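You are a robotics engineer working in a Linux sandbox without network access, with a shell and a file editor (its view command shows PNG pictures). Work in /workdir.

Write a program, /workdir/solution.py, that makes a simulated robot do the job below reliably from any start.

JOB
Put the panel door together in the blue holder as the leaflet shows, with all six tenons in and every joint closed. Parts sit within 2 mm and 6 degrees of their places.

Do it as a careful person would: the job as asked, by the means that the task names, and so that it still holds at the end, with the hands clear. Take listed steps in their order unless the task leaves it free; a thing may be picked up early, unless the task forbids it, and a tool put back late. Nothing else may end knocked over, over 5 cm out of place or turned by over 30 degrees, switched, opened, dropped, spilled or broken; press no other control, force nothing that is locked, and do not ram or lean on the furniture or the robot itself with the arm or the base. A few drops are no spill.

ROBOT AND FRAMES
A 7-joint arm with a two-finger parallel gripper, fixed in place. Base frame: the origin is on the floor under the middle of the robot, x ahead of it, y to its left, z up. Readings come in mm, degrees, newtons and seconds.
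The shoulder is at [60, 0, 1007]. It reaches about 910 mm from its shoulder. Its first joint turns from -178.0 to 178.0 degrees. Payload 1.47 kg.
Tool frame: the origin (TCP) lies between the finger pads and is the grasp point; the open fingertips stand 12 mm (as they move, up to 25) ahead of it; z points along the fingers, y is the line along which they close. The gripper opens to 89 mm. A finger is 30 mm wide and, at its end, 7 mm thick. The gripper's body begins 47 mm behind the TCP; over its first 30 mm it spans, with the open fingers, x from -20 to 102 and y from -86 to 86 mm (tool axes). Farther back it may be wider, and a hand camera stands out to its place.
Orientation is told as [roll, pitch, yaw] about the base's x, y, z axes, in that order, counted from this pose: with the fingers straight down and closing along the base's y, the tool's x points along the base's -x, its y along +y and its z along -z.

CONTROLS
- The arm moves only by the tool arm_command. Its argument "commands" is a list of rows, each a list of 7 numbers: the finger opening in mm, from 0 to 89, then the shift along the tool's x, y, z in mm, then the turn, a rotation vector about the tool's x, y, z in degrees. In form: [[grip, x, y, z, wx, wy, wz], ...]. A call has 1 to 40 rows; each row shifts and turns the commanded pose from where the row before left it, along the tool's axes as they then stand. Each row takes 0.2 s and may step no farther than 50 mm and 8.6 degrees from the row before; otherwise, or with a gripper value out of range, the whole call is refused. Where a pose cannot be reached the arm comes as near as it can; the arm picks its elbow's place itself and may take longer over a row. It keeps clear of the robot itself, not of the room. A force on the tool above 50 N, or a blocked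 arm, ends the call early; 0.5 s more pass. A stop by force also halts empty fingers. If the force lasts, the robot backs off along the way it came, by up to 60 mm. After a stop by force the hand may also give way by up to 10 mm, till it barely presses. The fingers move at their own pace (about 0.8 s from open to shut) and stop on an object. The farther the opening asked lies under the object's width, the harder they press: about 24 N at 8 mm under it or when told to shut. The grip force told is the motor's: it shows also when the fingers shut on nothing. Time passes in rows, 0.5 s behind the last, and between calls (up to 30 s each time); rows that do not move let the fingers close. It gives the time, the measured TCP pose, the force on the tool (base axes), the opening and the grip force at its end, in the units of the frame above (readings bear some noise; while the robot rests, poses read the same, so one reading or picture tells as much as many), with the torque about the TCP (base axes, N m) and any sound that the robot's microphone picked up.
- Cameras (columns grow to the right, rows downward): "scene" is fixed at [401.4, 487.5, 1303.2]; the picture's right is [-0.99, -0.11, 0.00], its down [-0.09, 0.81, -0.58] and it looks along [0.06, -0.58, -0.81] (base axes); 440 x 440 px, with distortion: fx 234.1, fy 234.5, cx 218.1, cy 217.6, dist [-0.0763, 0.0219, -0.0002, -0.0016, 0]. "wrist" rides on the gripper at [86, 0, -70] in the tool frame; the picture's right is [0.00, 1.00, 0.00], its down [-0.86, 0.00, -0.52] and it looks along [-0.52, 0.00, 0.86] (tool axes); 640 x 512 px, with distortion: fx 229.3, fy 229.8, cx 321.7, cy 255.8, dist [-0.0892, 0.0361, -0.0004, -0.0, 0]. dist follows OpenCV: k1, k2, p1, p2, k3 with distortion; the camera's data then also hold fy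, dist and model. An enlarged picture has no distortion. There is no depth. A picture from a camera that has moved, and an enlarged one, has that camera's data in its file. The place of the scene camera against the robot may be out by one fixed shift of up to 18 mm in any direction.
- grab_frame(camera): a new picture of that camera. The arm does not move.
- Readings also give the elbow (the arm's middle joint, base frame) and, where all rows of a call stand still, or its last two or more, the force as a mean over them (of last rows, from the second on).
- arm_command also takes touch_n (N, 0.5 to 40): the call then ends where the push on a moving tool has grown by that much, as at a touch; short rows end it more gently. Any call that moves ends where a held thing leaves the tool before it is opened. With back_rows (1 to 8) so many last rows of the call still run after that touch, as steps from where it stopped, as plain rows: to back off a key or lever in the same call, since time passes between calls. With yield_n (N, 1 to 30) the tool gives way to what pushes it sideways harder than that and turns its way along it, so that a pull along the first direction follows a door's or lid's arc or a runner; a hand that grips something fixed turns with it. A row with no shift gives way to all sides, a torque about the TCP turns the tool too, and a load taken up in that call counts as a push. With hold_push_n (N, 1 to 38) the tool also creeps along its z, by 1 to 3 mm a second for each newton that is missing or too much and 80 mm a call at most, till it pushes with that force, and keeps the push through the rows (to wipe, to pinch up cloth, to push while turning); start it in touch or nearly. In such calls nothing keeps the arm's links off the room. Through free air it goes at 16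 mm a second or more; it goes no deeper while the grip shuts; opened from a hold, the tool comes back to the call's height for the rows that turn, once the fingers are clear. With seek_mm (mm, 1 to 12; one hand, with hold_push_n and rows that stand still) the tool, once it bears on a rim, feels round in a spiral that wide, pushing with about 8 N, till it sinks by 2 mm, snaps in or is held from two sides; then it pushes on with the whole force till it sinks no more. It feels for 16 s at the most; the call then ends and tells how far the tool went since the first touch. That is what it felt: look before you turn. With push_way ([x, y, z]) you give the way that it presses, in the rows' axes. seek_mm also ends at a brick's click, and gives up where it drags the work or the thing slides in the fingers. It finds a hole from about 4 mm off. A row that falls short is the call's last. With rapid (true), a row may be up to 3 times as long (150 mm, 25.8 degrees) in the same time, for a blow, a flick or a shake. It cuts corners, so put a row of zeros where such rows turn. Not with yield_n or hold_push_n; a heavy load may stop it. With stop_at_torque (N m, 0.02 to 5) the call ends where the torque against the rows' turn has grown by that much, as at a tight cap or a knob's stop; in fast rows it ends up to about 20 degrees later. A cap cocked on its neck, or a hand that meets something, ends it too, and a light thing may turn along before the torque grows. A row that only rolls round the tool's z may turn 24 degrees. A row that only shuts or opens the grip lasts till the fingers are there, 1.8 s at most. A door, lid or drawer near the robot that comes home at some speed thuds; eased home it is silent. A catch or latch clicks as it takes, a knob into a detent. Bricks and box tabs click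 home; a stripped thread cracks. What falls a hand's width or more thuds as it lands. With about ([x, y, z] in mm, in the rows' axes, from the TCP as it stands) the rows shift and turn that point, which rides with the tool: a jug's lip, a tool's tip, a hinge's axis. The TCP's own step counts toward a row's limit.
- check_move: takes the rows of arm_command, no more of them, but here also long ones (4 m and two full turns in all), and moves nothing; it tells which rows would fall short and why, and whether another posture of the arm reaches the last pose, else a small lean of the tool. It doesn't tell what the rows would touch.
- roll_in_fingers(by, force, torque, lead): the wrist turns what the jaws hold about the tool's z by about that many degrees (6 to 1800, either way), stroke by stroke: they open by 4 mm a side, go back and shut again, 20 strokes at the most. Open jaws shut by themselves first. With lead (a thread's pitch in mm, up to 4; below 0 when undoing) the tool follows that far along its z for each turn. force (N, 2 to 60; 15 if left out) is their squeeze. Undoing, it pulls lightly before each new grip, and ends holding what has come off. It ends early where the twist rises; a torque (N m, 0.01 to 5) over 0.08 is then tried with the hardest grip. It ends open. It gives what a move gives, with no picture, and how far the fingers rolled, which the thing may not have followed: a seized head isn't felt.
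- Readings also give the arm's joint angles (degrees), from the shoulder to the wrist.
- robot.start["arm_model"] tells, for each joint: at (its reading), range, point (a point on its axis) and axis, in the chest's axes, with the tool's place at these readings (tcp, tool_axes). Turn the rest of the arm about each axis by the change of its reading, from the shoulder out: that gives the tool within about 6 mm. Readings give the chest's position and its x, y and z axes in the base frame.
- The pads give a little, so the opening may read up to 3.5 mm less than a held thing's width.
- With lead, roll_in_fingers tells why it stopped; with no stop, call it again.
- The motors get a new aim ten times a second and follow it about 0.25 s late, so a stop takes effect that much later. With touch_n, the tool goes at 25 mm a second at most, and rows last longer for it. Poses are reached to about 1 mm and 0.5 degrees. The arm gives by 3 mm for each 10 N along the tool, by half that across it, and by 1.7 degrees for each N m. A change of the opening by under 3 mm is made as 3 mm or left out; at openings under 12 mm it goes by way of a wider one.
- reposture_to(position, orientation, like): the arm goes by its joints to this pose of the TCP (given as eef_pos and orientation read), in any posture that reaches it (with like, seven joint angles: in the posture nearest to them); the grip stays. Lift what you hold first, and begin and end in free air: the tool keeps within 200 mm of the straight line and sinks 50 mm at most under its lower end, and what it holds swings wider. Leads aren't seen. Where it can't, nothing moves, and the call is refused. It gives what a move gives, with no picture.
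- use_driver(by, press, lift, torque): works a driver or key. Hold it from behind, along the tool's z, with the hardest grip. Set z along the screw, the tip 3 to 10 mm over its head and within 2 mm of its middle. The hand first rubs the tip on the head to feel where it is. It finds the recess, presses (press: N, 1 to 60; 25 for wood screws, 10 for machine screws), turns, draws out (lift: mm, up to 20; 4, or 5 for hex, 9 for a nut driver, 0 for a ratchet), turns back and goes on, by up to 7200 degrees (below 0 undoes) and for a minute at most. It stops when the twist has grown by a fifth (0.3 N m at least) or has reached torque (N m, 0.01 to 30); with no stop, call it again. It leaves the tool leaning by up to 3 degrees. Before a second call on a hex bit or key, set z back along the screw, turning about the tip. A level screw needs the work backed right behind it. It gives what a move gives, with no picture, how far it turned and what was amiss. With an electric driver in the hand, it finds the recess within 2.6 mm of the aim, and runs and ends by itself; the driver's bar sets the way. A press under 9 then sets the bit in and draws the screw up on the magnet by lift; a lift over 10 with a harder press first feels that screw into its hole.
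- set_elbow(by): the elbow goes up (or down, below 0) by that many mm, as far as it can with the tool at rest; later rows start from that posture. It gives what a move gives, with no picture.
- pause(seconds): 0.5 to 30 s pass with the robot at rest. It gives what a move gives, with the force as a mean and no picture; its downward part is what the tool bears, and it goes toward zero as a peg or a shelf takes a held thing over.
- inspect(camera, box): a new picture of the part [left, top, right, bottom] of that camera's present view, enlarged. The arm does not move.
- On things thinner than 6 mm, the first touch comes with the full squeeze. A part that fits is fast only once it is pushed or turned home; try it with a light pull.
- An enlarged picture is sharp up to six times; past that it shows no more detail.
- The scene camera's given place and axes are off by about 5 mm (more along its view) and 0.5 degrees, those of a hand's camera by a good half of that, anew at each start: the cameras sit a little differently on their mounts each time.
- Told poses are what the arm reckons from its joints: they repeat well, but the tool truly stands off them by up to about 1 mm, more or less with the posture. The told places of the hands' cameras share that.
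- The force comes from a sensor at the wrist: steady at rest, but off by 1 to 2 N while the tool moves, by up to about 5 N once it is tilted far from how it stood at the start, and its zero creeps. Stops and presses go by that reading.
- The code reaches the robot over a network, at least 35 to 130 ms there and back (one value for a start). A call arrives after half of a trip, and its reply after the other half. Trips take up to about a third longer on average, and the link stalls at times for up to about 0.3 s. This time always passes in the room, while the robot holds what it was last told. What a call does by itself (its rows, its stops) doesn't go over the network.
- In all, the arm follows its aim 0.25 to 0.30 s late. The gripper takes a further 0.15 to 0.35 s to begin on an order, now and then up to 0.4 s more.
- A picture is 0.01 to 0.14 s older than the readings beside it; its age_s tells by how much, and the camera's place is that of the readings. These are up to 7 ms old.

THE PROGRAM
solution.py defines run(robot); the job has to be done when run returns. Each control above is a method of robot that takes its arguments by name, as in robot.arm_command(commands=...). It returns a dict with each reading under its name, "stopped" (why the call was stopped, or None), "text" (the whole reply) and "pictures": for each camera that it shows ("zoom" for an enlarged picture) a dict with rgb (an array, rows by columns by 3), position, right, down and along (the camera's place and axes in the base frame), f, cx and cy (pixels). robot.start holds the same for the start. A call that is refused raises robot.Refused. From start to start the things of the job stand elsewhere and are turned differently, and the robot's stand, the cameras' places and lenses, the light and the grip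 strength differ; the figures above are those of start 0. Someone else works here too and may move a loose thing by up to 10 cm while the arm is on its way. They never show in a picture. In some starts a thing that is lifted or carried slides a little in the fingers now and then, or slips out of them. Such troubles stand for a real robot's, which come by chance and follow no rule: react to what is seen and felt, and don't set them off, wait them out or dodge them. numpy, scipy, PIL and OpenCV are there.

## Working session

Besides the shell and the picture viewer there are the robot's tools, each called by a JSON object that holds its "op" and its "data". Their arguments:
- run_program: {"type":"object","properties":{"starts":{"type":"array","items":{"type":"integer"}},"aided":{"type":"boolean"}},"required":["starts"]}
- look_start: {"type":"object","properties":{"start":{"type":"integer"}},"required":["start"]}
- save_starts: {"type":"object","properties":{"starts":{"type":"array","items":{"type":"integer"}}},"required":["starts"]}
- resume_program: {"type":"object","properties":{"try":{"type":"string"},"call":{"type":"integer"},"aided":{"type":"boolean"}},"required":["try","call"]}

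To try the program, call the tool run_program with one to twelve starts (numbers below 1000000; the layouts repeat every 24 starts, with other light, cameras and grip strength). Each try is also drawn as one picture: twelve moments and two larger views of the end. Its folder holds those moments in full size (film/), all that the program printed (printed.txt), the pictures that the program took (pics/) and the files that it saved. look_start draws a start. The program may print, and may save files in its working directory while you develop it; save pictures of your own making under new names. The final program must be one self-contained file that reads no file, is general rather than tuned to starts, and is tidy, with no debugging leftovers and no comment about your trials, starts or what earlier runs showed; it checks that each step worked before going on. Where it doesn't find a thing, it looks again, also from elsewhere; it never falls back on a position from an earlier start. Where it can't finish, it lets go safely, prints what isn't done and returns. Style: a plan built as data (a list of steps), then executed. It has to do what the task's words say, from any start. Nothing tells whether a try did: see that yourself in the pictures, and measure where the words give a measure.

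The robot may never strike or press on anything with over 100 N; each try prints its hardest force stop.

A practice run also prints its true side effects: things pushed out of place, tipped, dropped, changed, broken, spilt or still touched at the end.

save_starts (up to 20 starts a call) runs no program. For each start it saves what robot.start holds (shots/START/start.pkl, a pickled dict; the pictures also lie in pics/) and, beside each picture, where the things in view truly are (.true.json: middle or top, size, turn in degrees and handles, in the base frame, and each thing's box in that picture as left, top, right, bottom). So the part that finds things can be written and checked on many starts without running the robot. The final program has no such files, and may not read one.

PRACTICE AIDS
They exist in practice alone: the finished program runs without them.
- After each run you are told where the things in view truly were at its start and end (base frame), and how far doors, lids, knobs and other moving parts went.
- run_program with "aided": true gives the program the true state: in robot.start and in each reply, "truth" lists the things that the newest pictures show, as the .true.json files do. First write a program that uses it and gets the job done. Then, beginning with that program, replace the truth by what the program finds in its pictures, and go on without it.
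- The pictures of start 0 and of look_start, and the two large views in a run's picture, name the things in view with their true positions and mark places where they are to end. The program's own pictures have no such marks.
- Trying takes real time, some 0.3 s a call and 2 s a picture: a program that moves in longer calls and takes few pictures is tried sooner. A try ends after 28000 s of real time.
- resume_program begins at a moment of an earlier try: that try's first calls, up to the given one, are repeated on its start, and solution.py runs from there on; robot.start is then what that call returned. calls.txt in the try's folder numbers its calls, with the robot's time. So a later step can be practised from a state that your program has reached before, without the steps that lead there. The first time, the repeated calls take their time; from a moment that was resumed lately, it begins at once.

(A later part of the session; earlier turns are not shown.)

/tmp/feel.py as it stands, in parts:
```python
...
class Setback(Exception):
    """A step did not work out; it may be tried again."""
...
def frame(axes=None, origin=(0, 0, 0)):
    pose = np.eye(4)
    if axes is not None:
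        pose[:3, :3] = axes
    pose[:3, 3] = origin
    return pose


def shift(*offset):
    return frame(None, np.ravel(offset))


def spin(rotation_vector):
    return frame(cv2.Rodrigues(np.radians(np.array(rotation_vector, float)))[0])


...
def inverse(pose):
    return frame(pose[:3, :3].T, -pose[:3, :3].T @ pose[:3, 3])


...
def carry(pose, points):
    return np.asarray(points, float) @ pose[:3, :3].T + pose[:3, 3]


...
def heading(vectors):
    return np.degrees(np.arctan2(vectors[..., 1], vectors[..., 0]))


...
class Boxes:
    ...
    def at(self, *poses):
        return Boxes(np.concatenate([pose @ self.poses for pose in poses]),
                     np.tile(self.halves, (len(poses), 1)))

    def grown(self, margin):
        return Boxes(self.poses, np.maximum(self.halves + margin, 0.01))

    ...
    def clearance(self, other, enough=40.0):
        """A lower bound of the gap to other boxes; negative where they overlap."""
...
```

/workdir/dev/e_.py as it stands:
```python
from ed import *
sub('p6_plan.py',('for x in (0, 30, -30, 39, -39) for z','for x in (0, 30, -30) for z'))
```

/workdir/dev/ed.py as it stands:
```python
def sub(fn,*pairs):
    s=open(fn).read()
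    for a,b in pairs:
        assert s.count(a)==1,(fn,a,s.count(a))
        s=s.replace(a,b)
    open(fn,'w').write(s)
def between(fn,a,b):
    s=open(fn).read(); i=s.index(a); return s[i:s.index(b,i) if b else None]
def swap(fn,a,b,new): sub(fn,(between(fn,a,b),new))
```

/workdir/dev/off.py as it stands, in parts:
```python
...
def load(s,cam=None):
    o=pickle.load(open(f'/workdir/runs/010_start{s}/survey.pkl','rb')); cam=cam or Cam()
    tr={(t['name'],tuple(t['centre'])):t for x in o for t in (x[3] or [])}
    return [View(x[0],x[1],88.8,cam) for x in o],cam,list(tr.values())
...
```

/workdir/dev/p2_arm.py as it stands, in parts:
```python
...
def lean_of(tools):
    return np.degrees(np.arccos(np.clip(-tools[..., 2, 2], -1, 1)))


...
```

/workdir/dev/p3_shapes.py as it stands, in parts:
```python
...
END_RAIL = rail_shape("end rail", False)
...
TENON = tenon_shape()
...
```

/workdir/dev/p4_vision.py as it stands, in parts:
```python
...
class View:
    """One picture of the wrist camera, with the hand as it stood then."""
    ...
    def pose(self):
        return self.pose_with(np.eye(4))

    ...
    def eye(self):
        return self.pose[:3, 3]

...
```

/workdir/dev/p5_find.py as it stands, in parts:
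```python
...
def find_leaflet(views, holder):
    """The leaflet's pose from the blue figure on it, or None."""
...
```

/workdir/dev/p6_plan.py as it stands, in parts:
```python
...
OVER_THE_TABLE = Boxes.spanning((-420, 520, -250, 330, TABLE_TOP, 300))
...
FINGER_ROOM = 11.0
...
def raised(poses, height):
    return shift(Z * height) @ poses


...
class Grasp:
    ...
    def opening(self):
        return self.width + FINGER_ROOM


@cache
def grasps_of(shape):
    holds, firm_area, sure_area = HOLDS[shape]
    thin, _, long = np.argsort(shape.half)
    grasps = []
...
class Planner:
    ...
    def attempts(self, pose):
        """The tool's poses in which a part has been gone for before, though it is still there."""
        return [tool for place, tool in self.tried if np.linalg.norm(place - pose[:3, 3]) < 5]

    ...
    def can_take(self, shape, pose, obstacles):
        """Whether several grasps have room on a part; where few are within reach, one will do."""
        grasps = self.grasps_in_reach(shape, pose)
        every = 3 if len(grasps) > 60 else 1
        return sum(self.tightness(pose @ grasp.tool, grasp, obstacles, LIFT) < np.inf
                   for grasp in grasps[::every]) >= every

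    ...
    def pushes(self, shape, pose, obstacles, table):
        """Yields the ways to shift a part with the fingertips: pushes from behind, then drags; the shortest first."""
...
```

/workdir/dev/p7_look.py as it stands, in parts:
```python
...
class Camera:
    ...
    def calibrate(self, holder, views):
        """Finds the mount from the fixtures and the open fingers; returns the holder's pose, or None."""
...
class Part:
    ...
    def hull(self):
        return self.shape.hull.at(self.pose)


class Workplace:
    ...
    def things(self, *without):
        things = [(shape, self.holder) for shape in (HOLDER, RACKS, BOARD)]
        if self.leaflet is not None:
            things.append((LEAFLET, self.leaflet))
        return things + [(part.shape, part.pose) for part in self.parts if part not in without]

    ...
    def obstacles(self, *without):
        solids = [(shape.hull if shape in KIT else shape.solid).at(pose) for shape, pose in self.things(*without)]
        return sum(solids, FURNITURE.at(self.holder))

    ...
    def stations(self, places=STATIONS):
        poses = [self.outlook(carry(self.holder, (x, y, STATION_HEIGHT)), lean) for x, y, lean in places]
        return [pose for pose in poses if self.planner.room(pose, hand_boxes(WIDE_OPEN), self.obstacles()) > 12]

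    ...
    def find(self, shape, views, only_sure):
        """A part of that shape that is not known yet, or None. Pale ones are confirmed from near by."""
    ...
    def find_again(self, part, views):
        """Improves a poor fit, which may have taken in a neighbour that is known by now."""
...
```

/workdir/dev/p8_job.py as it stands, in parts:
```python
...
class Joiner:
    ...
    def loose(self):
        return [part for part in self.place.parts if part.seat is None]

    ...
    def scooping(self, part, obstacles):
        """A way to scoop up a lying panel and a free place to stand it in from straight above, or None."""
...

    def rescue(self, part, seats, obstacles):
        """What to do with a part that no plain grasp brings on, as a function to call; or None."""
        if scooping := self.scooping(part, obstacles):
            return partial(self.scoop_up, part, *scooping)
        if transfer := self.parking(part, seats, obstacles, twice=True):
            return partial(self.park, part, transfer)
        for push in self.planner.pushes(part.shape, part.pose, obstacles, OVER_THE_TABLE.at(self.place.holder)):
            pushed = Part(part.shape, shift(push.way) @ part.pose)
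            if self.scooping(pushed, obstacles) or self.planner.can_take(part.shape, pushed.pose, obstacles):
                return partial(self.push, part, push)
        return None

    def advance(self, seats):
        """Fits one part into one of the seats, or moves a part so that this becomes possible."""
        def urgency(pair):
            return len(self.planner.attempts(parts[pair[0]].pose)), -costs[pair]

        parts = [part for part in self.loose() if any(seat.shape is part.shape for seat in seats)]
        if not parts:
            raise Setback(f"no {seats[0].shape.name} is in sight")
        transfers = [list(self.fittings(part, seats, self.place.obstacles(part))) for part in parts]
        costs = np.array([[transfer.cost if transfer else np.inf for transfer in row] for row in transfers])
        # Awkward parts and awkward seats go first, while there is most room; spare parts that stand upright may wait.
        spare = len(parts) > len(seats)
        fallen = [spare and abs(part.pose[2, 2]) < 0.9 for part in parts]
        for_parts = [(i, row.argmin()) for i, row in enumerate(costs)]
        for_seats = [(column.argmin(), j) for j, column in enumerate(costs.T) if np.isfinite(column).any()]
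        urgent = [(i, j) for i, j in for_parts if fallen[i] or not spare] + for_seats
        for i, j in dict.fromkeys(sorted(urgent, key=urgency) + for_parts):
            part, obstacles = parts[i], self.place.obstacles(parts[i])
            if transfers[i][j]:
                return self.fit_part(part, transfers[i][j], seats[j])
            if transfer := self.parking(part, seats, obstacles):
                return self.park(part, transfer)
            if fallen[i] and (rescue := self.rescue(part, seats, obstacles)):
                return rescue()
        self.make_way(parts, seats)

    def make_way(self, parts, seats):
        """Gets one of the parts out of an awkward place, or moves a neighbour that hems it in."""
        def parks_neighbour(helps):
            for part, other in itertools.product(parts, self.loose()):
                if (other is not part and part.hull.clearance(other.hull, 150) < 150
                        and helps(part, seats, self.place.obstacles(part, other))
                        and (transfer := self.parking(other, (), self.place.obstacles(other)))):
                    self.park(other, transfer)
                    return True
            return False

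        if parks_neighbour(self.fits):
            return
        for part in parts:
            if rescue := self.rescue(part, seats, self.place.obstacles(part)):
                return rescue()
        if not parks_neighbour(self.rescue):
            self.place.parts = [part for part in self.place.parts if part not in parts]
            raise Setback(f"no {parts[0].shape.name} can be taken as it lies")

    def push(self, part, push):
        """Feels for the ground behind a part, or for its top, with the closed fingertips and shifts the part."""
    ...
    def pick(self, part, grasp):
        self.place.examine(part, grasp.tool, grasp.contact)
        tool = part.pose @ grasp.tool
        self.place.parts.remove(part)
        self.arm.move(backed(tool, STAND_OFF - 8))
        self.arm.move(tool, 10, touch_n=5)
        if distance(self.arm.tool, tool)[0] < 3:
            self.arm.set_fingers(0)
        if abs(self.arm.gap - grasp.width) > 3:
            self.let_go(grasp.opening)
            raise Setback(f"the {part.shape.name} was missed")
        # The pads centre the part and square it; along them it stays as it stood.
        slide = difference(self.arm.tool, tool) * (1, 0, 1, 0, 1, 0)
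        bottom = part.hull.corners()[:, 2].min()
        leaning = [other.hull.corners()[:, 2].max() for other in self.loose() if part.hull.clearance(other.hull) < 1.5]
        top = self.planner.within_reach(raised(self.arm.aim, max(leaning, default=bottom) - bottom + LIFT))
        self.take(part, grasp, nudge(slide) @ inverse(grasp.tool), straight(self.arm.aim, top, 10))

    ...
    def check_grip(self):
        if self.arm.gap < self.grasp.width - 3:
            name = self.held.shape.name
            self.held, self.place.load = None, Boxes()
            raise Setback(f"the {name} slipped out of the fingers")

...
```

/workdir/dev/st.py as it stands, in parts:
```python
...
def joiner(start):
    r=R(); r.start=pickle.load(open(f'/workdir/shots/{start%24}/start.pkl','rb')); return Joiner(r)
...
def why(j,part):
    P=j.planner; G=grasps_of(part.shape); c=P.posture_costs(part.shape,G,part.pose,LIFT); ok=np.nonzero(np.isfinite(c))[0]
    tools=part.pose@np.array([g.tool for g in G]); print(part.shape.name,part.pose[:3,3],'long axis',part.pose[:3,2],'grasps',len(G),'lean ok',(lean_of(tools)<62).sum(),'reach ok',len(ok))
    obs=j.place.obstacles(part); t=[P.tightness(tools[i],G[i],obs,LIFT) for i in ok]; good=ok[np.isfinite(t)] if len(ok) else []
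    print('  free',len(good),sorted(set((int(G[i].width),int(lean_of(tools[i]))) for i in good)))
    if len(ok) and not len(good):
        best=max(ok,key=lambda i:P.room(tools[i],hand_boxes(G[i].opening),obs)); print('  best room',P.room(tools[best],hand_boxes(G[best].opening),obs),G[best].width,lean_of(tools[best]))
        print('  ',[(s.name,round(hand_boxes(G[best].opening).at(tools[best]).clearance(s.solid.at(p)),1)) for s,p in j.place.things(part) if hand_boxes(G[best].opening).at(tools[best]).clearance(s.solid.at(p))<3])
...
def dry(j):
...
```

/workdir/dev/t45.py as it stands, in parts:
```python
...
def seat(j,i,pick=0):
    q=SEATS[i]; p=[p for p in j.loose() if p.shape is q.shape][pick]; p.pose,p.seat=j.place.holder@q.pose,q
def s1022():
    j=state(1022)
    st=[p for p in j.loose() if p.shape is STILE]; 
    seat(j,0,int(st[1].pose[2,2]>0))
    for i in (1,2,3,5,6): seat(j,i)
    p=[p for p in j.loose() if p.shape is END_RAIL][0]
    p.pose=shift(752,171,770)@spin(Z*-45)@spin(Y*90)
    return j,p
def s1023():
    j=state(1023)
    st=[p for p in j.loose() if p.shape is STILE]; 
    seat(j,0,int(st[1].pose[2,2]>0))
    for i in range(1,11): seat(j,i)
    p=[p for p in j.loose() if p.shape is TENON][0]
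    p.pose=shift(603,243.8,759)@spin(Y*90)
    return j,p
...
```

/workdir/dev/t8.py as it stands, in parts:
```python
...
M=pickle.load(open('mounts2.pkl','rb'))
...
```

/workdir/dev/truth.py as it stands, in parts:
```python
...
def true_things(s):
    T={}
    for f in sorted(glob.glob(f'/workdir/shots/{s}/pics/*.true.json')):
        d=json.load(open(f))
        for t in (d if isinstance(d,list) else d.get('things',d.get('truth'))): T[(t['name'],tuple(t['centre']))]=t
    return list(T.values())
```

View /tmp/m.png

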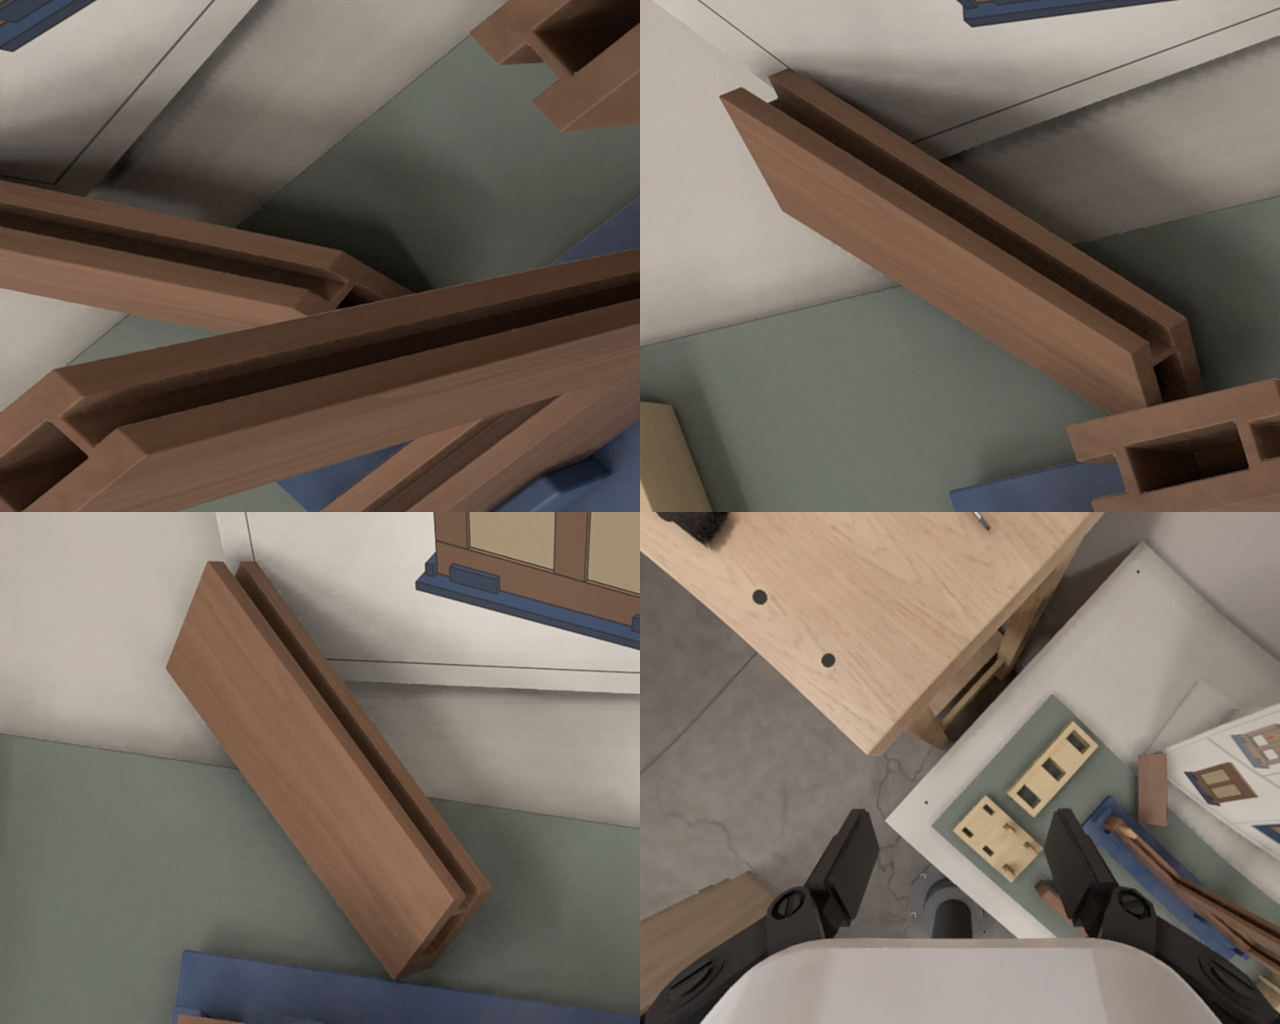

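```bash
cd /workdir/dev; export PYTHONPATH=.:$PYTHONPATH; cat > t46.py <<'E'
from t45 import *
print(sorted(M))
print([t for t in true_things(14) if 'leaf' in t['name']])
print({k:(inverse(M[k][1] if np.shape(M[k][1])==(4,4) else np.eye(4))@M[k][2])[:3,3].round() for k in M if M[k][2] is not None})
E
timeout 100 python3 t46.py; cat off.py | head -50; sed -n 40,70p p5_find.py; ls ../runs/045_start1022/pics | head -30
```

```text
[0, 1, 2, 3, 4, 5, 6, 7, 8, 9, 10, 11]
[]
{0: array([ 55., 133., -19.]), 1: array([-60., 168., -19.]), 2: array([-91., 142., -19.]), 3: array([ 65., 136., -19.]), 4: array([-72., 145., -19.]), 5: array([ -5., 171., -19.]), 6: array([-43., 164., -18.]), 7: array([ 13., 125., -19.]), 8: array([ -5., 148., -19.]), 9: array([ 85., 152., -19.]), 10: array([ -9., 169., -19.]), 11: array([ -4., 125., -19.])}
"""offline helpers"""
import pickle,sys,time,glob,os
for f in sorted(glob.glob('/workdir/dev/p[0-9]_*.py')):
    exec(compile(open(f).read(),f,'exec'))
np.set_printoptions(precision=2,suppress=True,linewidth=170)
class Cam:
    def __init__(s): s.mount=np.eye(4)
def load(s,cam=None):
    o=pickle.load(open(f'/workdir/runs/010_start{s}/survey.pkl','rb')); cam=cam or Cam()
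    tr={(t['name'],tuple(t['centre'])):t for x in o for t in (x[3] or [])}
    return [View(x[0],x[1],88.8,cam) for x in o],cam,list(tr.values())
def draw(view,items,scale=1,gamma=0.7,screens=Boxes()):
    im=(255*(view.rgb[:,:,::-1]/255.)**gamma).astype(np.uint8)
    im=cv2.resize(im,None,fx=scale,fy=scale,interpolation=cv2.INTER_CUBIC)
    for shape,pose in items:
        _,px,_=edge_points(shape,pose,view,screens,600)
        for u in (px+0.5)*scale-0.5: cv2.circle(im,tuple(np.rint(u*16).astype(int).tolist()),12,(0,255,0),-1,cv2.LINE_AA,4)
    return im
def rectify(view,pose,x0,x1,y0,y1,res):
    xs=np.arange(x0,x1,1/res); ys=np.arange(y1,y0,-1/res)
    P=np.stack([*np.meshgrid(xs,ys),np.zeros((len(ys),len(xs)))],-1)
    im=sample(view.rgb,view.project(carry(pose,P)))
    return (255*(im[:,:,::-1]/255.)**0.7).astype(np.uint8)
def ruler(im,x0,y1,res,step=10):
    im=im.copy(); h,w=im.shape[:2]
    for x in np.arange(np.ceil(x0/step)*step,x0+w/res,step):
        u=int(round((x-x0)*res)); cv2.line(im,(u,0),(u,h),(0,0,255) if x%(5*step) else (0,255,255),1) if x%(5*step)==0 else cv2.line(im,(u,0),(u,8),(0,0,255),1)
        if x%(5*step)==0: cv2.putText(im,'%d'%x,(u+2,20),0,0.45,(0,255,255))
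    for y in np.arange(np.floor(y1/step)*step,y1-h/res,-step):
        v=int(round((y1-y)*res)); cv2.line(im,(0,v),(w if y%(5*step)==0 else 8,v),(0,255,255),1)
        if y%(5*step)==0: cv2.putText(im,'%d'%y,(10,v-2),0,0.45,(0,255,255))
    return im
def edge_offsets(shape,cases,reach=4,minlen=0,thresh=0.0):
    """cases: (pose, views, screens). Prints per-edge least-squares offsets in the shape's frame."""
    acc={}
    for pose,views,screens in cases:
        for v in views:
            loc,px,n,own=edge_points(shape,pose,v,screens,1500)
            if len(loc)<4: continue
            J=np.stack([((v.project(carry(pose,loc+0.01*a))-px)*n).sum(1)/0.01 for a in np.eye(3)],1)
            pl,cl=edge_candidates(v,px,n,reach,1)
            for j,p,c,o in zip(J,pl[:,0],cl[:,0],own):
                if c>0.3: acc.setdefault(o,[]).append((*j,p))
    for o in sorted(acc):
        A=np.array(acc[o]); w=np.ones(len(A))
        if len(A)<12 or np.linalg.norm(shape.edges[o,1]-shape.edges[o,0])<minlen: continue
        for it in range(8):
            x=np.linalg.solve((A[:,:3].T*w)@A[:,:3]+1.0*np.eye(3),(A[:,:3].T*w)@A[:,3]); r=A[:,3]-A[:,:3]@x; w=1/(1+(r/0.6)**2)
        if np.abs(x).max()>=thresh: print(shape.edges[o,0],shape.edges[o,1],'off',x,'n',len(A),'mad %.2f'%np.median(np.abs(r)))
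def merged(*shapes):
                for spread in ((4, 4, 8, 0.4, 0.4, 1), (2, 2, 3, 0.4, 0.4, 0.4)):
                    fit = fit_edges(FIXTURES, fit.pose, [view], spread)
                fits.append(fit)
    best = max(fits, key=lambda fit: fit.support, default=None)
    if best is None or best.support < 0.6:
        return None
    return shift(best.pose[:3, 3]) @ spin(Z * heading(best.pose[:3, 0]))


def find_leaflet(views, holder):
    """The leaflet's pose from the blue figure on it, or None."""
    table = holder[2, 3] + TABLE_TOP
    for view in views:
        for middle, yaw, length, width in blue_patches(view, table + LEAFLET_MARK[2]):
            if 160 < length < 230 and width < 110:
                yaw += 180 * (abs(wrap(yaw - heading(holder[:3, 0]))) > 90)
                fit = Fit(shift(middle) @ spin(Z * yaw) @ shift(-LEAFLET_MARK))
                for spread in ((6, 6, 0.3, 0.1, 0.1, 3), (2, 2, 0.3, 0.1, 0.1, 0.5)):
                    fit = fit_edges(LEAFLET, fit.pose, views, spread)
                if fit.support > 0.6:
                    return fit.pose
    return None


def skin(shape):
    """Points spread over the shape's hull, each with the area vector that it stands for."""
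    counts = np.clip(np.rint(shape.half / shape.half.min() * 1.6), 3, 8).astype(int)
    inner = shape.half - np.minimum(0.25 * shape.half, 2.5)
    ticks = [np.linspace(-half, half, count) for count, half in zip(counts, inner)]
    points, areas = [], []
    for axis, side in itertools.product(range(3), (1, -1)):
000_scene.json
000_scene.png
000_wrist.json
000_wrist.png
004_wrist.json
004_wrist.png
006_wrist.json
006_wrist.png
009_wrist.json
009_wrist.png
011_wrist.json
011_wrist.png
014_wrist.json
014_wrist.png
016_wrist.json
016_wrist.png
019_wrist.json
019_wrist.png
020_zoom.json
020_zoom.png
023_zoom.json
023_zoom.png
025_zoom.json
025_zoom.png
028_zoom.json
028_zoom.png
030_zoom.json
030_zoom.png
033_zoom.json
033_zoom.png
```

```bash
cd /workdir/dev; export PYTHONPATH=.:$PYTHONPATH; cat > t46.py <<'E'
from t45 import *
import json
def views_of(j,run,names):
    D=f'/workdir/runs/{run}/pics/'
    d0=json.load(open(D+'000_wrist.json')); r=j.arm.robot.start
    F=inverse(frame(np.c_[r['pictures']['wrist']['right'],r['pictures']['wrist']['down'],r['pictures']['wrist']['along']],r['pictures']['wrist']['position']))@j.arm.tool
    out=[]
    for n in names:
        d=json.load(open(D+n+'.json')); d['rgb']=cv2.imread(D+n+'.png')[:,:,::-1].copy()
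        out.append(View(d,frame(np.c_[d['right'],d['down'],d['along']],d['position'])@F,89,j.camera))
    return out
def real1022():
    j,p=s1022(); W=j.place
    V=views_of(j,'045_start1022',['006_wrist','009_wrist','011_wrist','014_wrist','016_wrist','019_wrist'])
    W.leaflet=find_leaflet(V,W.holder)
    return j,p
if __name__=='__main__':
    j,p=real1022(); W=j.place
    print((inverse(W.holder)@W.leaflet).round(2))
    print([(s.name,round(p.hull.clearance(s.solid.at(q)),1)) for s,q in j.place.things(p) if p.hull.clearance(s.solid.at(q))<20])
    why(j,p); dry(j)
E
timeout 200 python3 t46.py
```

```text
[[  0.99  -0.1   -0.    30.35]
 [  0.1    0.99   0.   157.75]
 [  0.    -0.     1.   -19.28]
 [  0.     0.     0.     1.  ]]
[('holder', np.float64(5.7)), ('parts board', np.float64(1.0)), ('leaflet', np.float64(-1.6))]
end rail [752. 171. 770.] long axis [ 0.71 -0.71  0.  ] grasps 3212 lean ok 748 reach ok 374
  free 209 [(20, 0), (20, 14), (20, 30), (20, 44), (20, 45)]
  PARK end rail 20.0 45.0 45.0 [555.  -10.  811.5] [ 0.  0. -1.] 3.1
```

```bash
cd /workdir/dev; export PYTHONPATH=.:$PYTHONPATH; ls ../runs/045_start1022/pics | grep png | tail -40 | tr '\n' ' '; cat > t47.py <<'E'
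from t46 import *
def replay():
    j,p=real1022(); W=j.place; run='045_start1022'
    V=views_of(j,run,['006_wrist','009_wrist','011_wrist','014_wrist','016_wrist','019_wrist'])
    z=views_of(j,run,['020_zoom'])[0]; j.camera.zoom=lambda pts:z; j.arm.aim=z.tool
    h=j.camera.calibrate(W.holder,V); W.holder=h
    for q in W.parts:
        if q.seat: q.pose=h@q.seat.pose
    names=[os.path.basename(f)[:-4] for f in sorted(glob.glob(f'/workdir/runs/{run}/pics/*_wrist.png'))]
    return j,p,names
if __name__=='__main__':
    j,p,names=replay(); W=j.place; print(W.holder[:3,3]); print(names[-14:])
    V=views_of(j,'045_start1022',names[-6:]); W.parts.remove(p)
    W.leaflet=find_leaflet(V,W.holder); print((inverse(W.holder)@W.leaflet).round(2))
    q=W.find(END_RAIL,V,True); print(q.pose.round(2)); W.parts.append(q); W.find_again(q,V); print(q.pose.round(2))
    why(j,q); dry(j)
E
timeout 280 python3 t47.py
```

```text
329_zoom.png 331_zoom.png 334_wrist.png 336_wrist.png 338_wrist.png 340_wrist.png 342_wrist.png 344_wrist.png 346_zoom.png 348_zoom.png 351_zoom.png 353_zoom.png 355_zoom.png 357_wrist.png 359_wrist.png 361_wrist.png 363_wrist.png 365_wrist.png 367_wrist.png 370_zoom.png 372_zoom.png 374_zoom.png 376_zoom.png 378_zoom.png 380_zoom.png 382_zoom.png 385_zoom.png 387_zoom.png 389_zoom.png 391_wrist.png 393_wrist.png 395_wrist.png 397_wrist.png 399_wrist.png 401_wrist.png 404_zoom.png 406_zoom.png 408_zoom.png 410_zoom.png 412_zoom.png [655.17  30.05 758.27]
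['342_wrist', '344_wrist', '357_wrist', '359_wrist', '361_wrist', '363_wrist', '365_wrist', '367_wrist', '391_wrist', '393_wrist', '395_wrist', '397_wrist', '399_wrist', '401_wrist']
[[  1.    -0.1   -0.    31.27]
 [  0.1    1.     0.   158.22]
 [  0.    -0.     1.   -19.3 ]
 [  0.     0.     0.     1.  ]]
[[  0.5    0.49   0.72 752.99]
 [ -0.51  -0.5    0.7  171.46]
 [  0.7   -0.72   0.   769.57]
 [  0.     0.     0.     1.  ]]
[[  0.5    0.49   0.72 752.99]
 [ -0.51  -0.5    0.7  171.46]
 [  0.7   -0.72   0.   769.57]
 [  0.     0.     0.     1.  ]]
end rail [752.99 171.46 769.57] long axis [0.72 0.7  0.  ] grasps 3212 lean ok 1106 reach ok 250
  free 0 []
  best room -0.2959953554375918 40.0 44.11844690403728
   [('parts board', np.float64(-0.3))]
   no end rail can be taken as it lies 2s
```

```bash
cd /workdir/dev; export PYTHONPATH=.:$PYTHONPATH; cat > t48.py <<'E'
from t47 import *
def lean1022():
    j,p,names=replay(); W=j.place
    V=views_of(j,'045_start1022',names[-6:]); W.parts.remove(p)
    W.leaflet=find_leaflet(V,W.holder)
    q=W.find(END_RAIL,V,True); W.parts.append(q)
    pickle.dump((W.holder,W.leaflet,[(x.shape.name,x.pose,None if x.seat is None else SEATS.index(x.seat)) for x in W.parts]),open('/tmp/s1022.pkl','wb'))
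if not os.path.exists('/tmp/s1022.pkl'): lean1022()
def get():
    j=joiner(14); W=j.place; W.holder,W.leaflet,P=pickle.load(open('/tmp/s1022.pkl','rb')); W.parts=[Part(SH[n],p,None if i is None else SEATS[i]) for n,p,i in P]; j.arm.aim=W.stations()[0]
    return j,W.parts[-1]
if __name__=='__main__':
    j,q=get(); W=j.place; P=j.planner; obs=W.obstacles(q)
    print((inverse(W.holder)@q.pose).round(2))
    print([(s.name,round(q.hull.clearance(s.solid.at(x)),1)) for s,x in W.things(q) if q.hull.clearance(s.solid.at(x))<20])
    n=0
    for u in P.pushes(q.shape,q.pose,obs,OVER_THE_TABLE.at(W.holder)):
        pose=shift(u.way)@q.pose
        print(u.on_top,u.way.round(),lean_of(u.tool).round(),P.can_take(q.shape,pose,obs)); n+=1
        if n>25: break
    body=q.shape.hull.grown(-2)
    for turn in range(0,360,30):
        way=carry(spin(Z*(heading(q.pose[:3,2])+turn)),X)
        print(turn,way.round(2),[round(body.at(shift(way*l)@q.pose).clearance(obs),1) for l in (0,10,20,35,60)])
E
timeout 280 python3 t48.py
```

```text
[[   0.51    0.5    -0.7  -141.42]
 [   0.5     0.49    0.72   97.81]
 [   0.7    -0.72    0.     11.3 ]
 [   0.      0.      0.      1.  ]]
[('holder', np.float64(1.0)), ('parts board', np.float64(0.2)), ('leaflet', np.float64(-0.6))]
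False [ 9. 34.  0.] 0.0 False
0 [0.72 0.7  0.  ] [np.float64(2.3), np.float64(-4.5), np.float64(-5.0), np.float64(-5.0), np.float64(-5.0)]
30 [0.27 0.96 0.  ] [np.float64(2.3), np.float64(-0.3), np.float64(3.0), np.float64(3.0), np.float64(3.0)]
60 [-0.25  0.97  0.  ] [np.float64(2.3), np.float64(1.8), np.float64(-0.2), np.float64(-3.3), np.float64(-7.0)]
90 [-0.7   0.72  0.  ] [np.float64(2.3), np.float64(-1.9), np.float64(-7.0), np.float64(-7.0), np.float64(-10.3)]
120 [-0.96  0.27  0.  ] [np.float64(2.3), np.float64(-4.1), np.float64(-7.0), np.float64(-10.6), np.float64(-23.9)]
150 [-0.97 -0.25  0.  ] [np.float64(2.3), np.float64(-4.2), np.float64(-7.0), np.float64(-10.8), np.float64(-24.2)]
180 [-0.72 -0.7   0.  ] [np.float64(2.3), np.float64(-2.1), np.float64(-7.0), np.float64(-7.0), np.float64(-11.4)]
210 [-0.27 -0.96  0.  ] [np.float64(2.3), np.float64(1.6), np.float64(-0.6), np.float64(-4.0), np.float64(-7.0)]
240 [ 0.25 -0.97  0.  ] [np.float64(2.3), np.float64(1.0), np.float64(-0.3), np.float64(-2.3), np.float64(-5.5)]
270 [ 0.7  -0.72  0.  ] [np.float64(2.3), np.float64(-3.1), np.float64(-8.6), np.float64(-16.7), np.float64(-30.2)]
300 [ 0.96 -0.27  0.  ] [np.float64(2.3), np.float64(-5.8), np.float64(-13.9), np.float64(-26.0), np.float64(-45.3)]
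330 [0.97 0.25 0.  ] [np.float64(2.3), np.float64(-6.3), np.float64(-14.4), np.float64(-21.5), np.float64(-33.2)]
```

```bash
cd /workdir/dev; export PYTHONPATH=.:$PYTHONPATH; cat > e50.py <<'E'
from ed import *
sub('p6_plan.py',
('''        return self.width + FINGER_ROOM
''','''        return self.width + FINGER_ROOM

    @property
    def least_gap(self):
        """The least opening that the fingers read with the part between them; their pads give a little."""
        return self.width - min(4.5, self.width / 2)
'''))
sub('p8_job.py',
('''    def rescue(self, part, seats, obstacles):
        """What to do with a part that no plain grasp brings on, as a function to call; or None."""
        if scooping''','''    def pushing(self, part, obstacles, helps):
        """The shortest push that brings a part to a pose that helps, as a function to call; or None."""
        pushes = self.planner.pushes(part.shape, part.pose, obstacles, OVER_THE_TABLE.at(self.place.holder))
        return next((partial(self.push, part, push) for push in pushes if helps(shift(push.way) @ part.pose)), None)

    def freeing(self, part, obstacles, room):
        """A push that leaves so much room all round a part, as a function to call; or None."""
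        return self.pushing(part, obstacles,
                            lambda pose: part.shape.hull.at(raised(pose, room + 2)).clearance(obstacles) > room)

    def rescue(self, part, seats, obstacles):
        """What to do with a part that no plain grasp brings on, as a function to call; or None."""
        if scooping'''),
('''        for push in self.planner.pushes(part.shape, part.pose, obstacles, OVER_THE_TABLE.at(self.place.holder)):
            pushed = Part(part.shape, shift(push.way) @ part.pose)
            if self.scooping(pushed, obstacles) or self.planner.can_take(part.shape, pushed.pose, obstacles):
                return partial(self.push, part, push)
        return None
''','''        return self.pushing(part, obstacles, lambda pose: self.scooping(Part(part.shape, pose), obstacles)
                            or self.planner.can_take(part.shape, pose, obstacles))
'''),
('''            part, obstacles = parts[i], self.place.obstacles(parts[i])
''','''            part, obstacles = parts[i], self.place.obstacles(parts[i])
            if len(self.planner.attempts(part.pose)) > 1 and (freeing := self.freeing(part, obstacles, 9)):
                return freeing()
'''),
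('''        if not parks_neighbour(self.rescue):
            self.place.parts = [part for part in self.place.parts if part not in parts]
            raise Setback(f"no {parts[0].shape.name} can be taken as it lies")
''','''        if parks_neighbour(self.rescue):
            return
        # A part that leans on something falls flat once it is pushed off that.
        for room, part in itertools.product((9, 0), parts):
            if freeing := self.freeing(part, self.place.obstacles(part), room):
                return freeing()
        self.place.parts = [part for part in self.place.parts if part not in parts]
        raise Setback(f"no {parts[0].shape.name} can be taken as it lies")
'''),
('''        if abs(self.arm.gap - grasp.width) > 3:
''','''        if not grasp.least_gap < self.arm.gap < grasp.width + 3:
'''),
('''        if self.arm.gap < self.grasp.width - 3:
''','''        if self.arm.gap < self.grasp.least_gap:
'''))
E
python3 e50.py; cat > t49.py <<'E'
from t48 import *
j,q=get(); t=time.time(); dry(j); print(time.time()-t)
j,p=s1023(); j.planner.tried=[(p.pose[:3,3],np.eye(4))]*2
for x in [x for x in j.loose() if x.shape is TENON and x is not p]: seat(j,11,1) if not any(y.seat is SEATS[11] for y in j.place.parts) else None
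t=time.time()
j.push=None
dry(j); print(time.time()-t)
obs=j.place.obstacles(p); f=j.freeing(p,obs,9); f and f()
for k,u in zip(range(12),j.planner.pushes(p.shape,p.pose,obs,OVER_THE_TABLE.at(j.place.holder))): print(u.on_top,u.way.round(),lean_of(u.tool).round(),carry(u.tool,Z*24.5),round(p.shape.hull.at(raised(shift(u.way)@p.pose,11)).clearance(obs),1))
E
timeout 280 python3 t49.py; grep -n "def clearance" -A22 p*.py
```

```text
  PUSH end rail 0.0 [ 9.48 33.69  0.  ] [730.79  92.52 750.44]
1.7729785442352295
  DRAG tenon 0.0 [-10.   -17.32   0.  ] [605.5  229.08 768.98]
3.4740397930145264
  DRAG tenon 0.0 [-10.   -17.32   0.  ] [605.5  229.08 768.98]
True [-10. -17.   0.] 0.0 [605.5  229.08 768.98] 11.0
True [ -0. -20.   0.] 0.0 [603.   229.8  768.98] 11.0
True [ 10. -17.   0.] 0.0 [611.5  229.08 768.98] 11.0
True [ -0. -35.   0.] 0.0 [603.   229.8  768.98] 11.0
True [ 18. -30.   0.] 0.0 [611.5  229.08 768.98] 11.0
True [ 30. -52.   0.] 0.0 [611.5  229.08 768.98] 11.0
True [ 45. -78.   0.] 0.0 [611.5  229.08 768.98] 11.0
True [  65. -113.    0.] 0.0 [611.5  229.08 768.98] 11.0
p1_geom.py:123:    def clearance(self, other, enough=40.0):
p1_geom.py-124-        """A lower bound of the gap to other boxes; negative where they overlap."""
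p1_geom.py-125-        apart = other.poses[None, :, :3, 3] - self.poses[:, None, :3, 3]
p1_geom.py-126-        own, their = ((np.abs(b.poses[:, :3, :3]) @ b.halves[..., None])[..., 0]
p1_geom.py-127-                      for b in (self, other))
p1_geom.py-128-        i, j = np.nonzero((np.abs(apart) - own[:, None] - their[None]).max(2) < enough)
p1_geom.py-129-        if not len(i):
p1_geom.py-130-            return enough
p1_geom.py-131-        a = self.poses[i, :3, :3].transpose(0, 2, 1)
p1_geom.py-132-        b = other.poses[j, :3, :3].transpose(0, 2, 1)
p1_geom.py-133-        axes = np.concatenate([a, b, unit(np.cross(a[:, :, None], b[:, None])).reshape(-1, 9, 3)], 1)
p1_geom.py-134-        reach = (np.abs(axes @ a.transpose(0, 2, 1)) @ self.halves[i, :, None]
p1_geom.py-135-                 + np.abs(axes @ b.transpose(0, 2, 1)) @ other.halves[j, :, None])
p1_geom.py-136-        gaps = (np.abs(axes @ apart[i, j, :, None]) - reach)[..., 0]
p1_geom.py-137-        gaps[np.linalg.norm(axes, axis=2) < 0.5] = -np.inf
p1_geom.py-138-        return min(enough, gaps.max(1).min())
p1_geom.py-139-
p1_geom.py-140-    def contain(self, points):
p1_geom.py-141-        inside = np.zeros(len(points), bool)
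p1_geom.py-142-        for pose, half in zip(self.poses, self.halves):
p1_geom.py-143-            inside |= (np.abs(carry(inverse(pose), points)) <= half).all(1)
p1_geom.py-144-        return inside
p1_geom.py-145-
```

```bash
cd /workdir/dev; export PYTHONPATH=.:$PYTHONPATH; cat build.sh; ls *.py | tr '\n' ' '; cat harness.py 2>/dev/null | head -150; (timeout 500 python3 t8.py > /tmp/t8.txt 2>&1 &)
```

```text
#!/bin/bash
cd /workdir/dev; cat p[0-9]_*.py > ../solution.py
if [ "$1" != final ]; then cat debug.py >> ../solution.py; fi
if [ "$1" = drops ]; then cat drops.py >> ../solution.py; fi
python -m pyflakes ../solution.py 2>/dev/null | head; python -m py_compile ../solution.py && wc -l ../solution.py
b1.py b2.py b3.py base0.py c1.py col.py debug.py drops.py e1.py e2.py e3.py e50.py e_.py ed.py far.py final_036.py final_045.py hand_overlay.py kin0.py m1.py mont.py off.py ov.py p1_geom.py p2_arm.py p3_shapes.py p4_vision.py p5_find.py p6_plan.py p7_look.py p8_job.py pushes.py st.py t1.py t10.py t11.py t12.py t13.py t14.py t15.py t16.py t17.py t18.py t19.py t2.py t20.py t21.py t22.py t23.py t24.py t25.py t26.py t27.py t28.py t29.py t3.py t30.py t4.py t45.py t46.py t47.py t48.py t49.py t5.py t6.py t7.py t8.py t9.py tb.py truth.py u1.py u2.py u3.py u4.py u5.py u6.py u7.py u8.py u9.py v1.py v2.py v3.py v4.py v5.py v6.py x1.py 
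```

```bash
cd /workdir/dev; cat debug.py; echo ------; cat drops.py; echo -----; cat pushes.py | head -60
```

```text
# ======== development harness (not part of the final program)
import pickle, time, sys, traceback
np.set_printoptions(precision=2, suppress=True, linewidth=200)
_LOG = []; _FITS = []; _N = [0, 0.0]; _TRUTH = {}; _PIC = {}
def _log(*a):
    line = '%03d %5.0f ' % tuple(_N) + ' '.join(str(x) for x in a)
    with open('log.txt', 'a') as f: f.write(line + '\n')
_SEEN = []; _JOB = []
def _watch(out):
    held = _JOB and _JOB[0].held
    for t in out['truth']:
        c = np.array(t['centre'], float)
        if not any(w in t['name'] for w in ('rail', 'stile', 'tenon', 'panel', 'leaflet', 'holder', 'board')): continue
        if held and held.shape.name in t['name'] and np.linalg.norm(c - (_JOB[0].arm.tool @ _JOB[0].grip)[:3, 3]) < 4: continue
        if not any(n == t['name'] and np.linalg.norm(c - p) < 2.5 for n, p in _SEEN):
            _SEEN.append((t['name'], c))
            if _N[0] > 20: _log('TRUTH', t['name'], c, {k: v for k, v in t.items() if 'turn' in k or 'tilt' in k or 'yaw' in k})
_ji = Joiner.__init__
def _jinit(s, r): _ji(s, r); _JOB.append(s)
Joiner.__init__ = _jinit
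class _Robot:
    def __init__(s, r):
        s._r = r; s.start = r.start; s.Refused = r.Refused
        if r.start.get('truth'): _watch(r.start)
    def __getattr__(s, name):
        def call(**k):
            _N[0] += 1
            try: out = getattr(s._r, name)(**k)
            except s.Refused as e:
                _log('REFUSED', name, e); raise
            _N[1] = out.get('clock', _N[1])
            for p in (out.get('pictures') or {}).values(): p['call'] = _N[0]
            if out.get('truth'):
                _watch(out)
                for c, p in (out.get('pictures') or {}).items(): _BOXES.append((_N[0], c, {k: v for k, v in p.items() if k != 'rgb'}, out['truth']))
            if name in ('set_elbow',): _log(name, k, out['joint angles'])
            if out.get('stopped'): _log('  stop:', out['stopped'][:150].replace('the force on the tool changed by as much as was asked; the commanded pose now lies on the row\'s line, as far along as the tool got', 'touch'), np.array(out['force']), 'gap', out['finger_gap'])
            for w in ('thud', 'click', 'sound', 'crack'):
                if w in out['text'] and name != 'inspect': _log('  SOUND', [l for l in out['text'].split('\n') if w in l][:1]); break
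            return out
        return call
_vi = View.__init__
def _vinit(s, picture, tool, opening, camera):
    _vi(s, picture, tool, opening, camera); s.meta = {k: v for k, v in picture.items() if k != 'rgb'}; s.opening = opening
View.__init__ = _vinit
_fe = fit_edges
def fit_edges(shape, pose, views, spread, screens=Boxes(), axes=None):
    f = _fe(shape, pose, views, spread, screens, axes); who = sys._getframe(1).f_code.co_name
    if who == '<listcomp>': who = sys._getframe(2).f_code.co_name
    if who == 'fits': who = 'measure_grip'
    a = pose if axes is None else axes
    d = difference(a, f.pose @ inverse(pose) @ a)
    if who == '<genexpr>': who = sys._getframe(2).f_code.co_name
    if who not in ('find_holder', 'find_leaflet', 'search', 'calibrate'):
        _log('  fit', who, shape.name, [v.meta.get('call') for v in views][-3:], d, 'sup %.2f/%.2f n %d' % (f.support, f.weakest, f.points))
    _FITS.append(dict(who=who, name=shape.name, edges=shape.edges, solid=(shape.solid.poses, shape.solid.halves), pose=pose, spread=spread, axes=axes,
                      screens=(screens.poses, screens.halves), views=[(v.meta, v.tool, v.opening) for v in views], mount=views[0].camera.mount,
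                      tint=views[0].camera.board_tint, result=f.pose, support=f.support, n=_N[0]))
    return f
def _wrap(cls, name, after):
    g = getattr(cls, name)
    def h(s, *a, **k):
        r = g(s, *a, **k); after(s, r, *a, **k); return r
    setattr(cls, name, h)
def _before(cls, name, fn):
    g = getattr(cls, name)
    def h(s, *a, **k):
        fn(s, *a, **k); return g(s, *a, **k)
    setattr(cls, name, h)
def _pp(p): return '%s@%s yaw%.0f tilt%.1f' % (p.shape.name, p.pose[:3, 3].round(1), heading(p.pose[:3, 0]), angle_between(p.pose[:3, 2], Z))
_before(Joiner, 'fit_part', lambda s, p, t, seat: _log('FIT', _pp(p), '->', seat.pose[:3, 3], 'w%d lean %.0f/%.0f cost %.1f' % (t.grasp.width, lean_of(p.pose @ t.grasp.tool), lean_of(t.tool), t.cost), t.grasp.contact))
_before(Joiner, 'park', lambda s, p, t: _log('PARK', _pp(p), '->', t.goal[:3, 3], 'w%d lean %.0f/%.0f cost %.1f' % (t.grasp.width, lean_of(p.pose @ t.grasp.tool), lean_of(t.tool), t.cost)))
_before(Workplace, 'rise', lambda s, *a: _log('RISE', s.arm.joints.round(), s.arm.aim[:3, 3].round(), len(s.load.poses)))
_before(Joiner, 'push', lambda s, p, u: _log('DRAG' if u.on_top else 'PUSH', _pp(p), u.way, 'lean %.0f' % lean_of(u.tool)))
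_before(Joiner, 'scoop_up', lambda s, p, c, g: _log('SCOOP', _pp(p), 'contact', c.grasp.contact, 'open %.1f lean %.0f' % (c.opening, lean_of(p.pose @ c.path[0])), '->', g[:3, 3]))
_before(Joiner, 'take', lambda s, p, *a: _log('  closed gap', s.arm.gap, 'F', s.arm.force))
_W = [0, 0]
def _w0(s, goal, seat): _W[:] = [s.arm.force, s.arm.torque, goal]
_before(Joiner, 'enters', _w0)
_wrap(Joiner, 'enters', lambda s, r, goal, seat: _log('  enters', r))
_wrap(Joiner, 'lower', lambda s, r, h, force: _log('  lower: above %.2f' % s.above(_W[2]), 'off', (s.arm.tool @ s.grip - _W[2])[:2, 3], 'dF', (s.arm.force - _W[0]).round(1), 'dT', (s.arm.torque - _W[1]) @ s.arm.tool[:3, :3]))
_wrap(Joiner, 'wiggle', lambda s, r, rad: _log('  wiggle', rad, 'above %.2f' % s.above(_W[2]), 'dF', (s.arm.force - _W[0]).round(1), 'dT', (s.arm.torque - _W[1]) @ s.arm.tool[:3, :3]))
_before(Joiner, 'press_home', lambda s, p: _log('PRESS', _pp(p)))
_wrap(Joiner, 'release', lambda s, r, goal, sp: _log('  released', (r - goal)[:3, 3]))
_wrap(Joiner, 'pick', lambda s, r, p, g: _log('  picked gap', s.arm.gap, 'F', s.arm.force, 'q', s.arm.joints.round()))
_wrap(Arm, 'settle_at', lambda s, r, p, m: _log('  settled', (s.tool - p)[:3, 3], difference(p, s.tool)[3:], r, s.force))
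_wrap(Workplace, 'take_stock', lambda s, r, v: _log('STOCK', s.holder[:3, 3], s.leaflet is not None, [_pp(p) for p in s.parts if p.seat is None and (p.shape is not TENON or p.pose[2, 2] < 0.99)], len(s.parts)))
_ev = edge_votes
def edge_votes(*a):
    r = _ev(*a); _log('  votes', r); return r
_fi = Evidence.fill
def _fill(s, shape, pose):
    r = _fi(s, shape, pose)
    if r is not None and r < 0.3 and sys._getframe(1).f_code.co_name == 'is_gone': _log('  fill', shape.name, pose[:3, 3].round(), round(r, 2))
    return r
Evidence.fill = _fill
_si = Setback.__init__
def _sinit(s, *a): _log('SETBACK', *a); _si(s, *a)
Setback.__init__ = _sinit
def _survey(r):
    W = _JOB[0].place; W.arm.opening = WIDE_OPEN
    for st in W.stations(STATIONS[1:4]):
        W.travel(st); x = np.clip(carry(inverse(W.holder), st[:3, 3])[0], -90, 90)
        for z in (30, 170): W.camera.zoom(around(carry(W.holder, (x, 0, z)), (70, 10, 30)))
    pickle.dump(_BOXES, open('boxes.pkl', 'wb'))
_BOXES = []
_C = []
_before(Joiner, 'centre', lambda s, t, sway, m: _C.append(t))
_before(Arm, 'settle_at', lambda s, p, m: _C and _log('  middle', (p - _C.pop())[:3, 3], 'camera side', (inverse(_JOB[0].place.holder) @ p)[:3, 0]))
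_run = run
def run(robot):
    t0 = time.time()
    try:
        r = _Robot(robot); _run(r)
    except Exception:
        _log(traceback.format_exc()); print(traceback.format_exc()[-600:])
    pickle.dump(_FITS, open('fits.pkl', 'wb')); _log('END real %.0f cpu %.0f' % (time.time() - t0, time.process_time()))
_STATES = []
def _dump(s, seats):
    W = s.place; seats_all = [q for st in PLAN for q in st.seats]
    _STATES.append(dict(n=_N[0], holder=W.holder, leaflet=W.leaflet, aim=s.arm.aim, mount=s.camera.mount, tint=s.camera.board_tint,
        parts=[(p.shape.name, p.pose, seats_all.index(p.seat) if p.seat else None) for p in W.parts]))
    pickle.dump(_STATES, open('states.pkl', 'wb'))
_before(Joiner, 'advance', _dump)
------

# ---- test hook: lets parts fall in order to exercise the recovery
_RNG = []; _DROPPED = Counter()
_CHANCE = {'tenon': 0.25, 'end rail': 0.2, 'middle rail': 0.2, 'stile': 0.5, 'panel': 0.5}
_travel = Workplace.travel
def _dtravel(s, pose):
    j = _JOB[0]
    if not _RNG: _RNG.append(np.random.default_rng(int(s.camera.first.rgb.astype(int).sum())))
    progress = len(s.parts) - len(j.loose())
    if j.held and not _DROPPED[progress] and sum(_DROPPED.values()) < 4 and _RNG[0].random() < _CHANCE[j.held.shape.name]:
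        path = s.route_to(pose) or []; n = int(_RNG[0].integers(1, 14)); _DROPPED[progress] += 1
        s.arm.follow(path[:n]); _log('DROP', j.held.shape.name, 'row', n, 'of', len(path), (s.arm.tool @ j.grip)[:3, 3])
        s.arm.set_fingers(j.grasp.width + 4); s.arm.rest(); s.arm.set_fingers(0); s.arm.rest(); j.check_grip()
    _travel(s, pose)
Workplace.travel = _dtravel
-----

# ---- test hook: pushes each fallen part once
_PUSHED = set(); _advance = Joiner.advance
def _padvance(s, seats):
    for p in s.loose():
        key = (p.shape.name, len(s.place.parts) - len(s.loose()))
        if abs(p.pose[2, 2]) < 0.5 and key not in _PUSHED and p.shape is seats[0].shape:
            _PUSHED.add(key); _ct = s.planner.can_take
            s.planner.can_take = lambda sh, end, obs: distance(end, p.pose)[0] > 50 and _ct(sh, end, obs)
            push = s.planner.push(p.shape, p.pose, s.place.obstacles(p), OVER_THE_TABLE.at(s.place.holder)); s.planner.can_take = _ct
            if push: s.push(p, *push)
    _advance(s, seats)
Joiner.advance = _padvance
```

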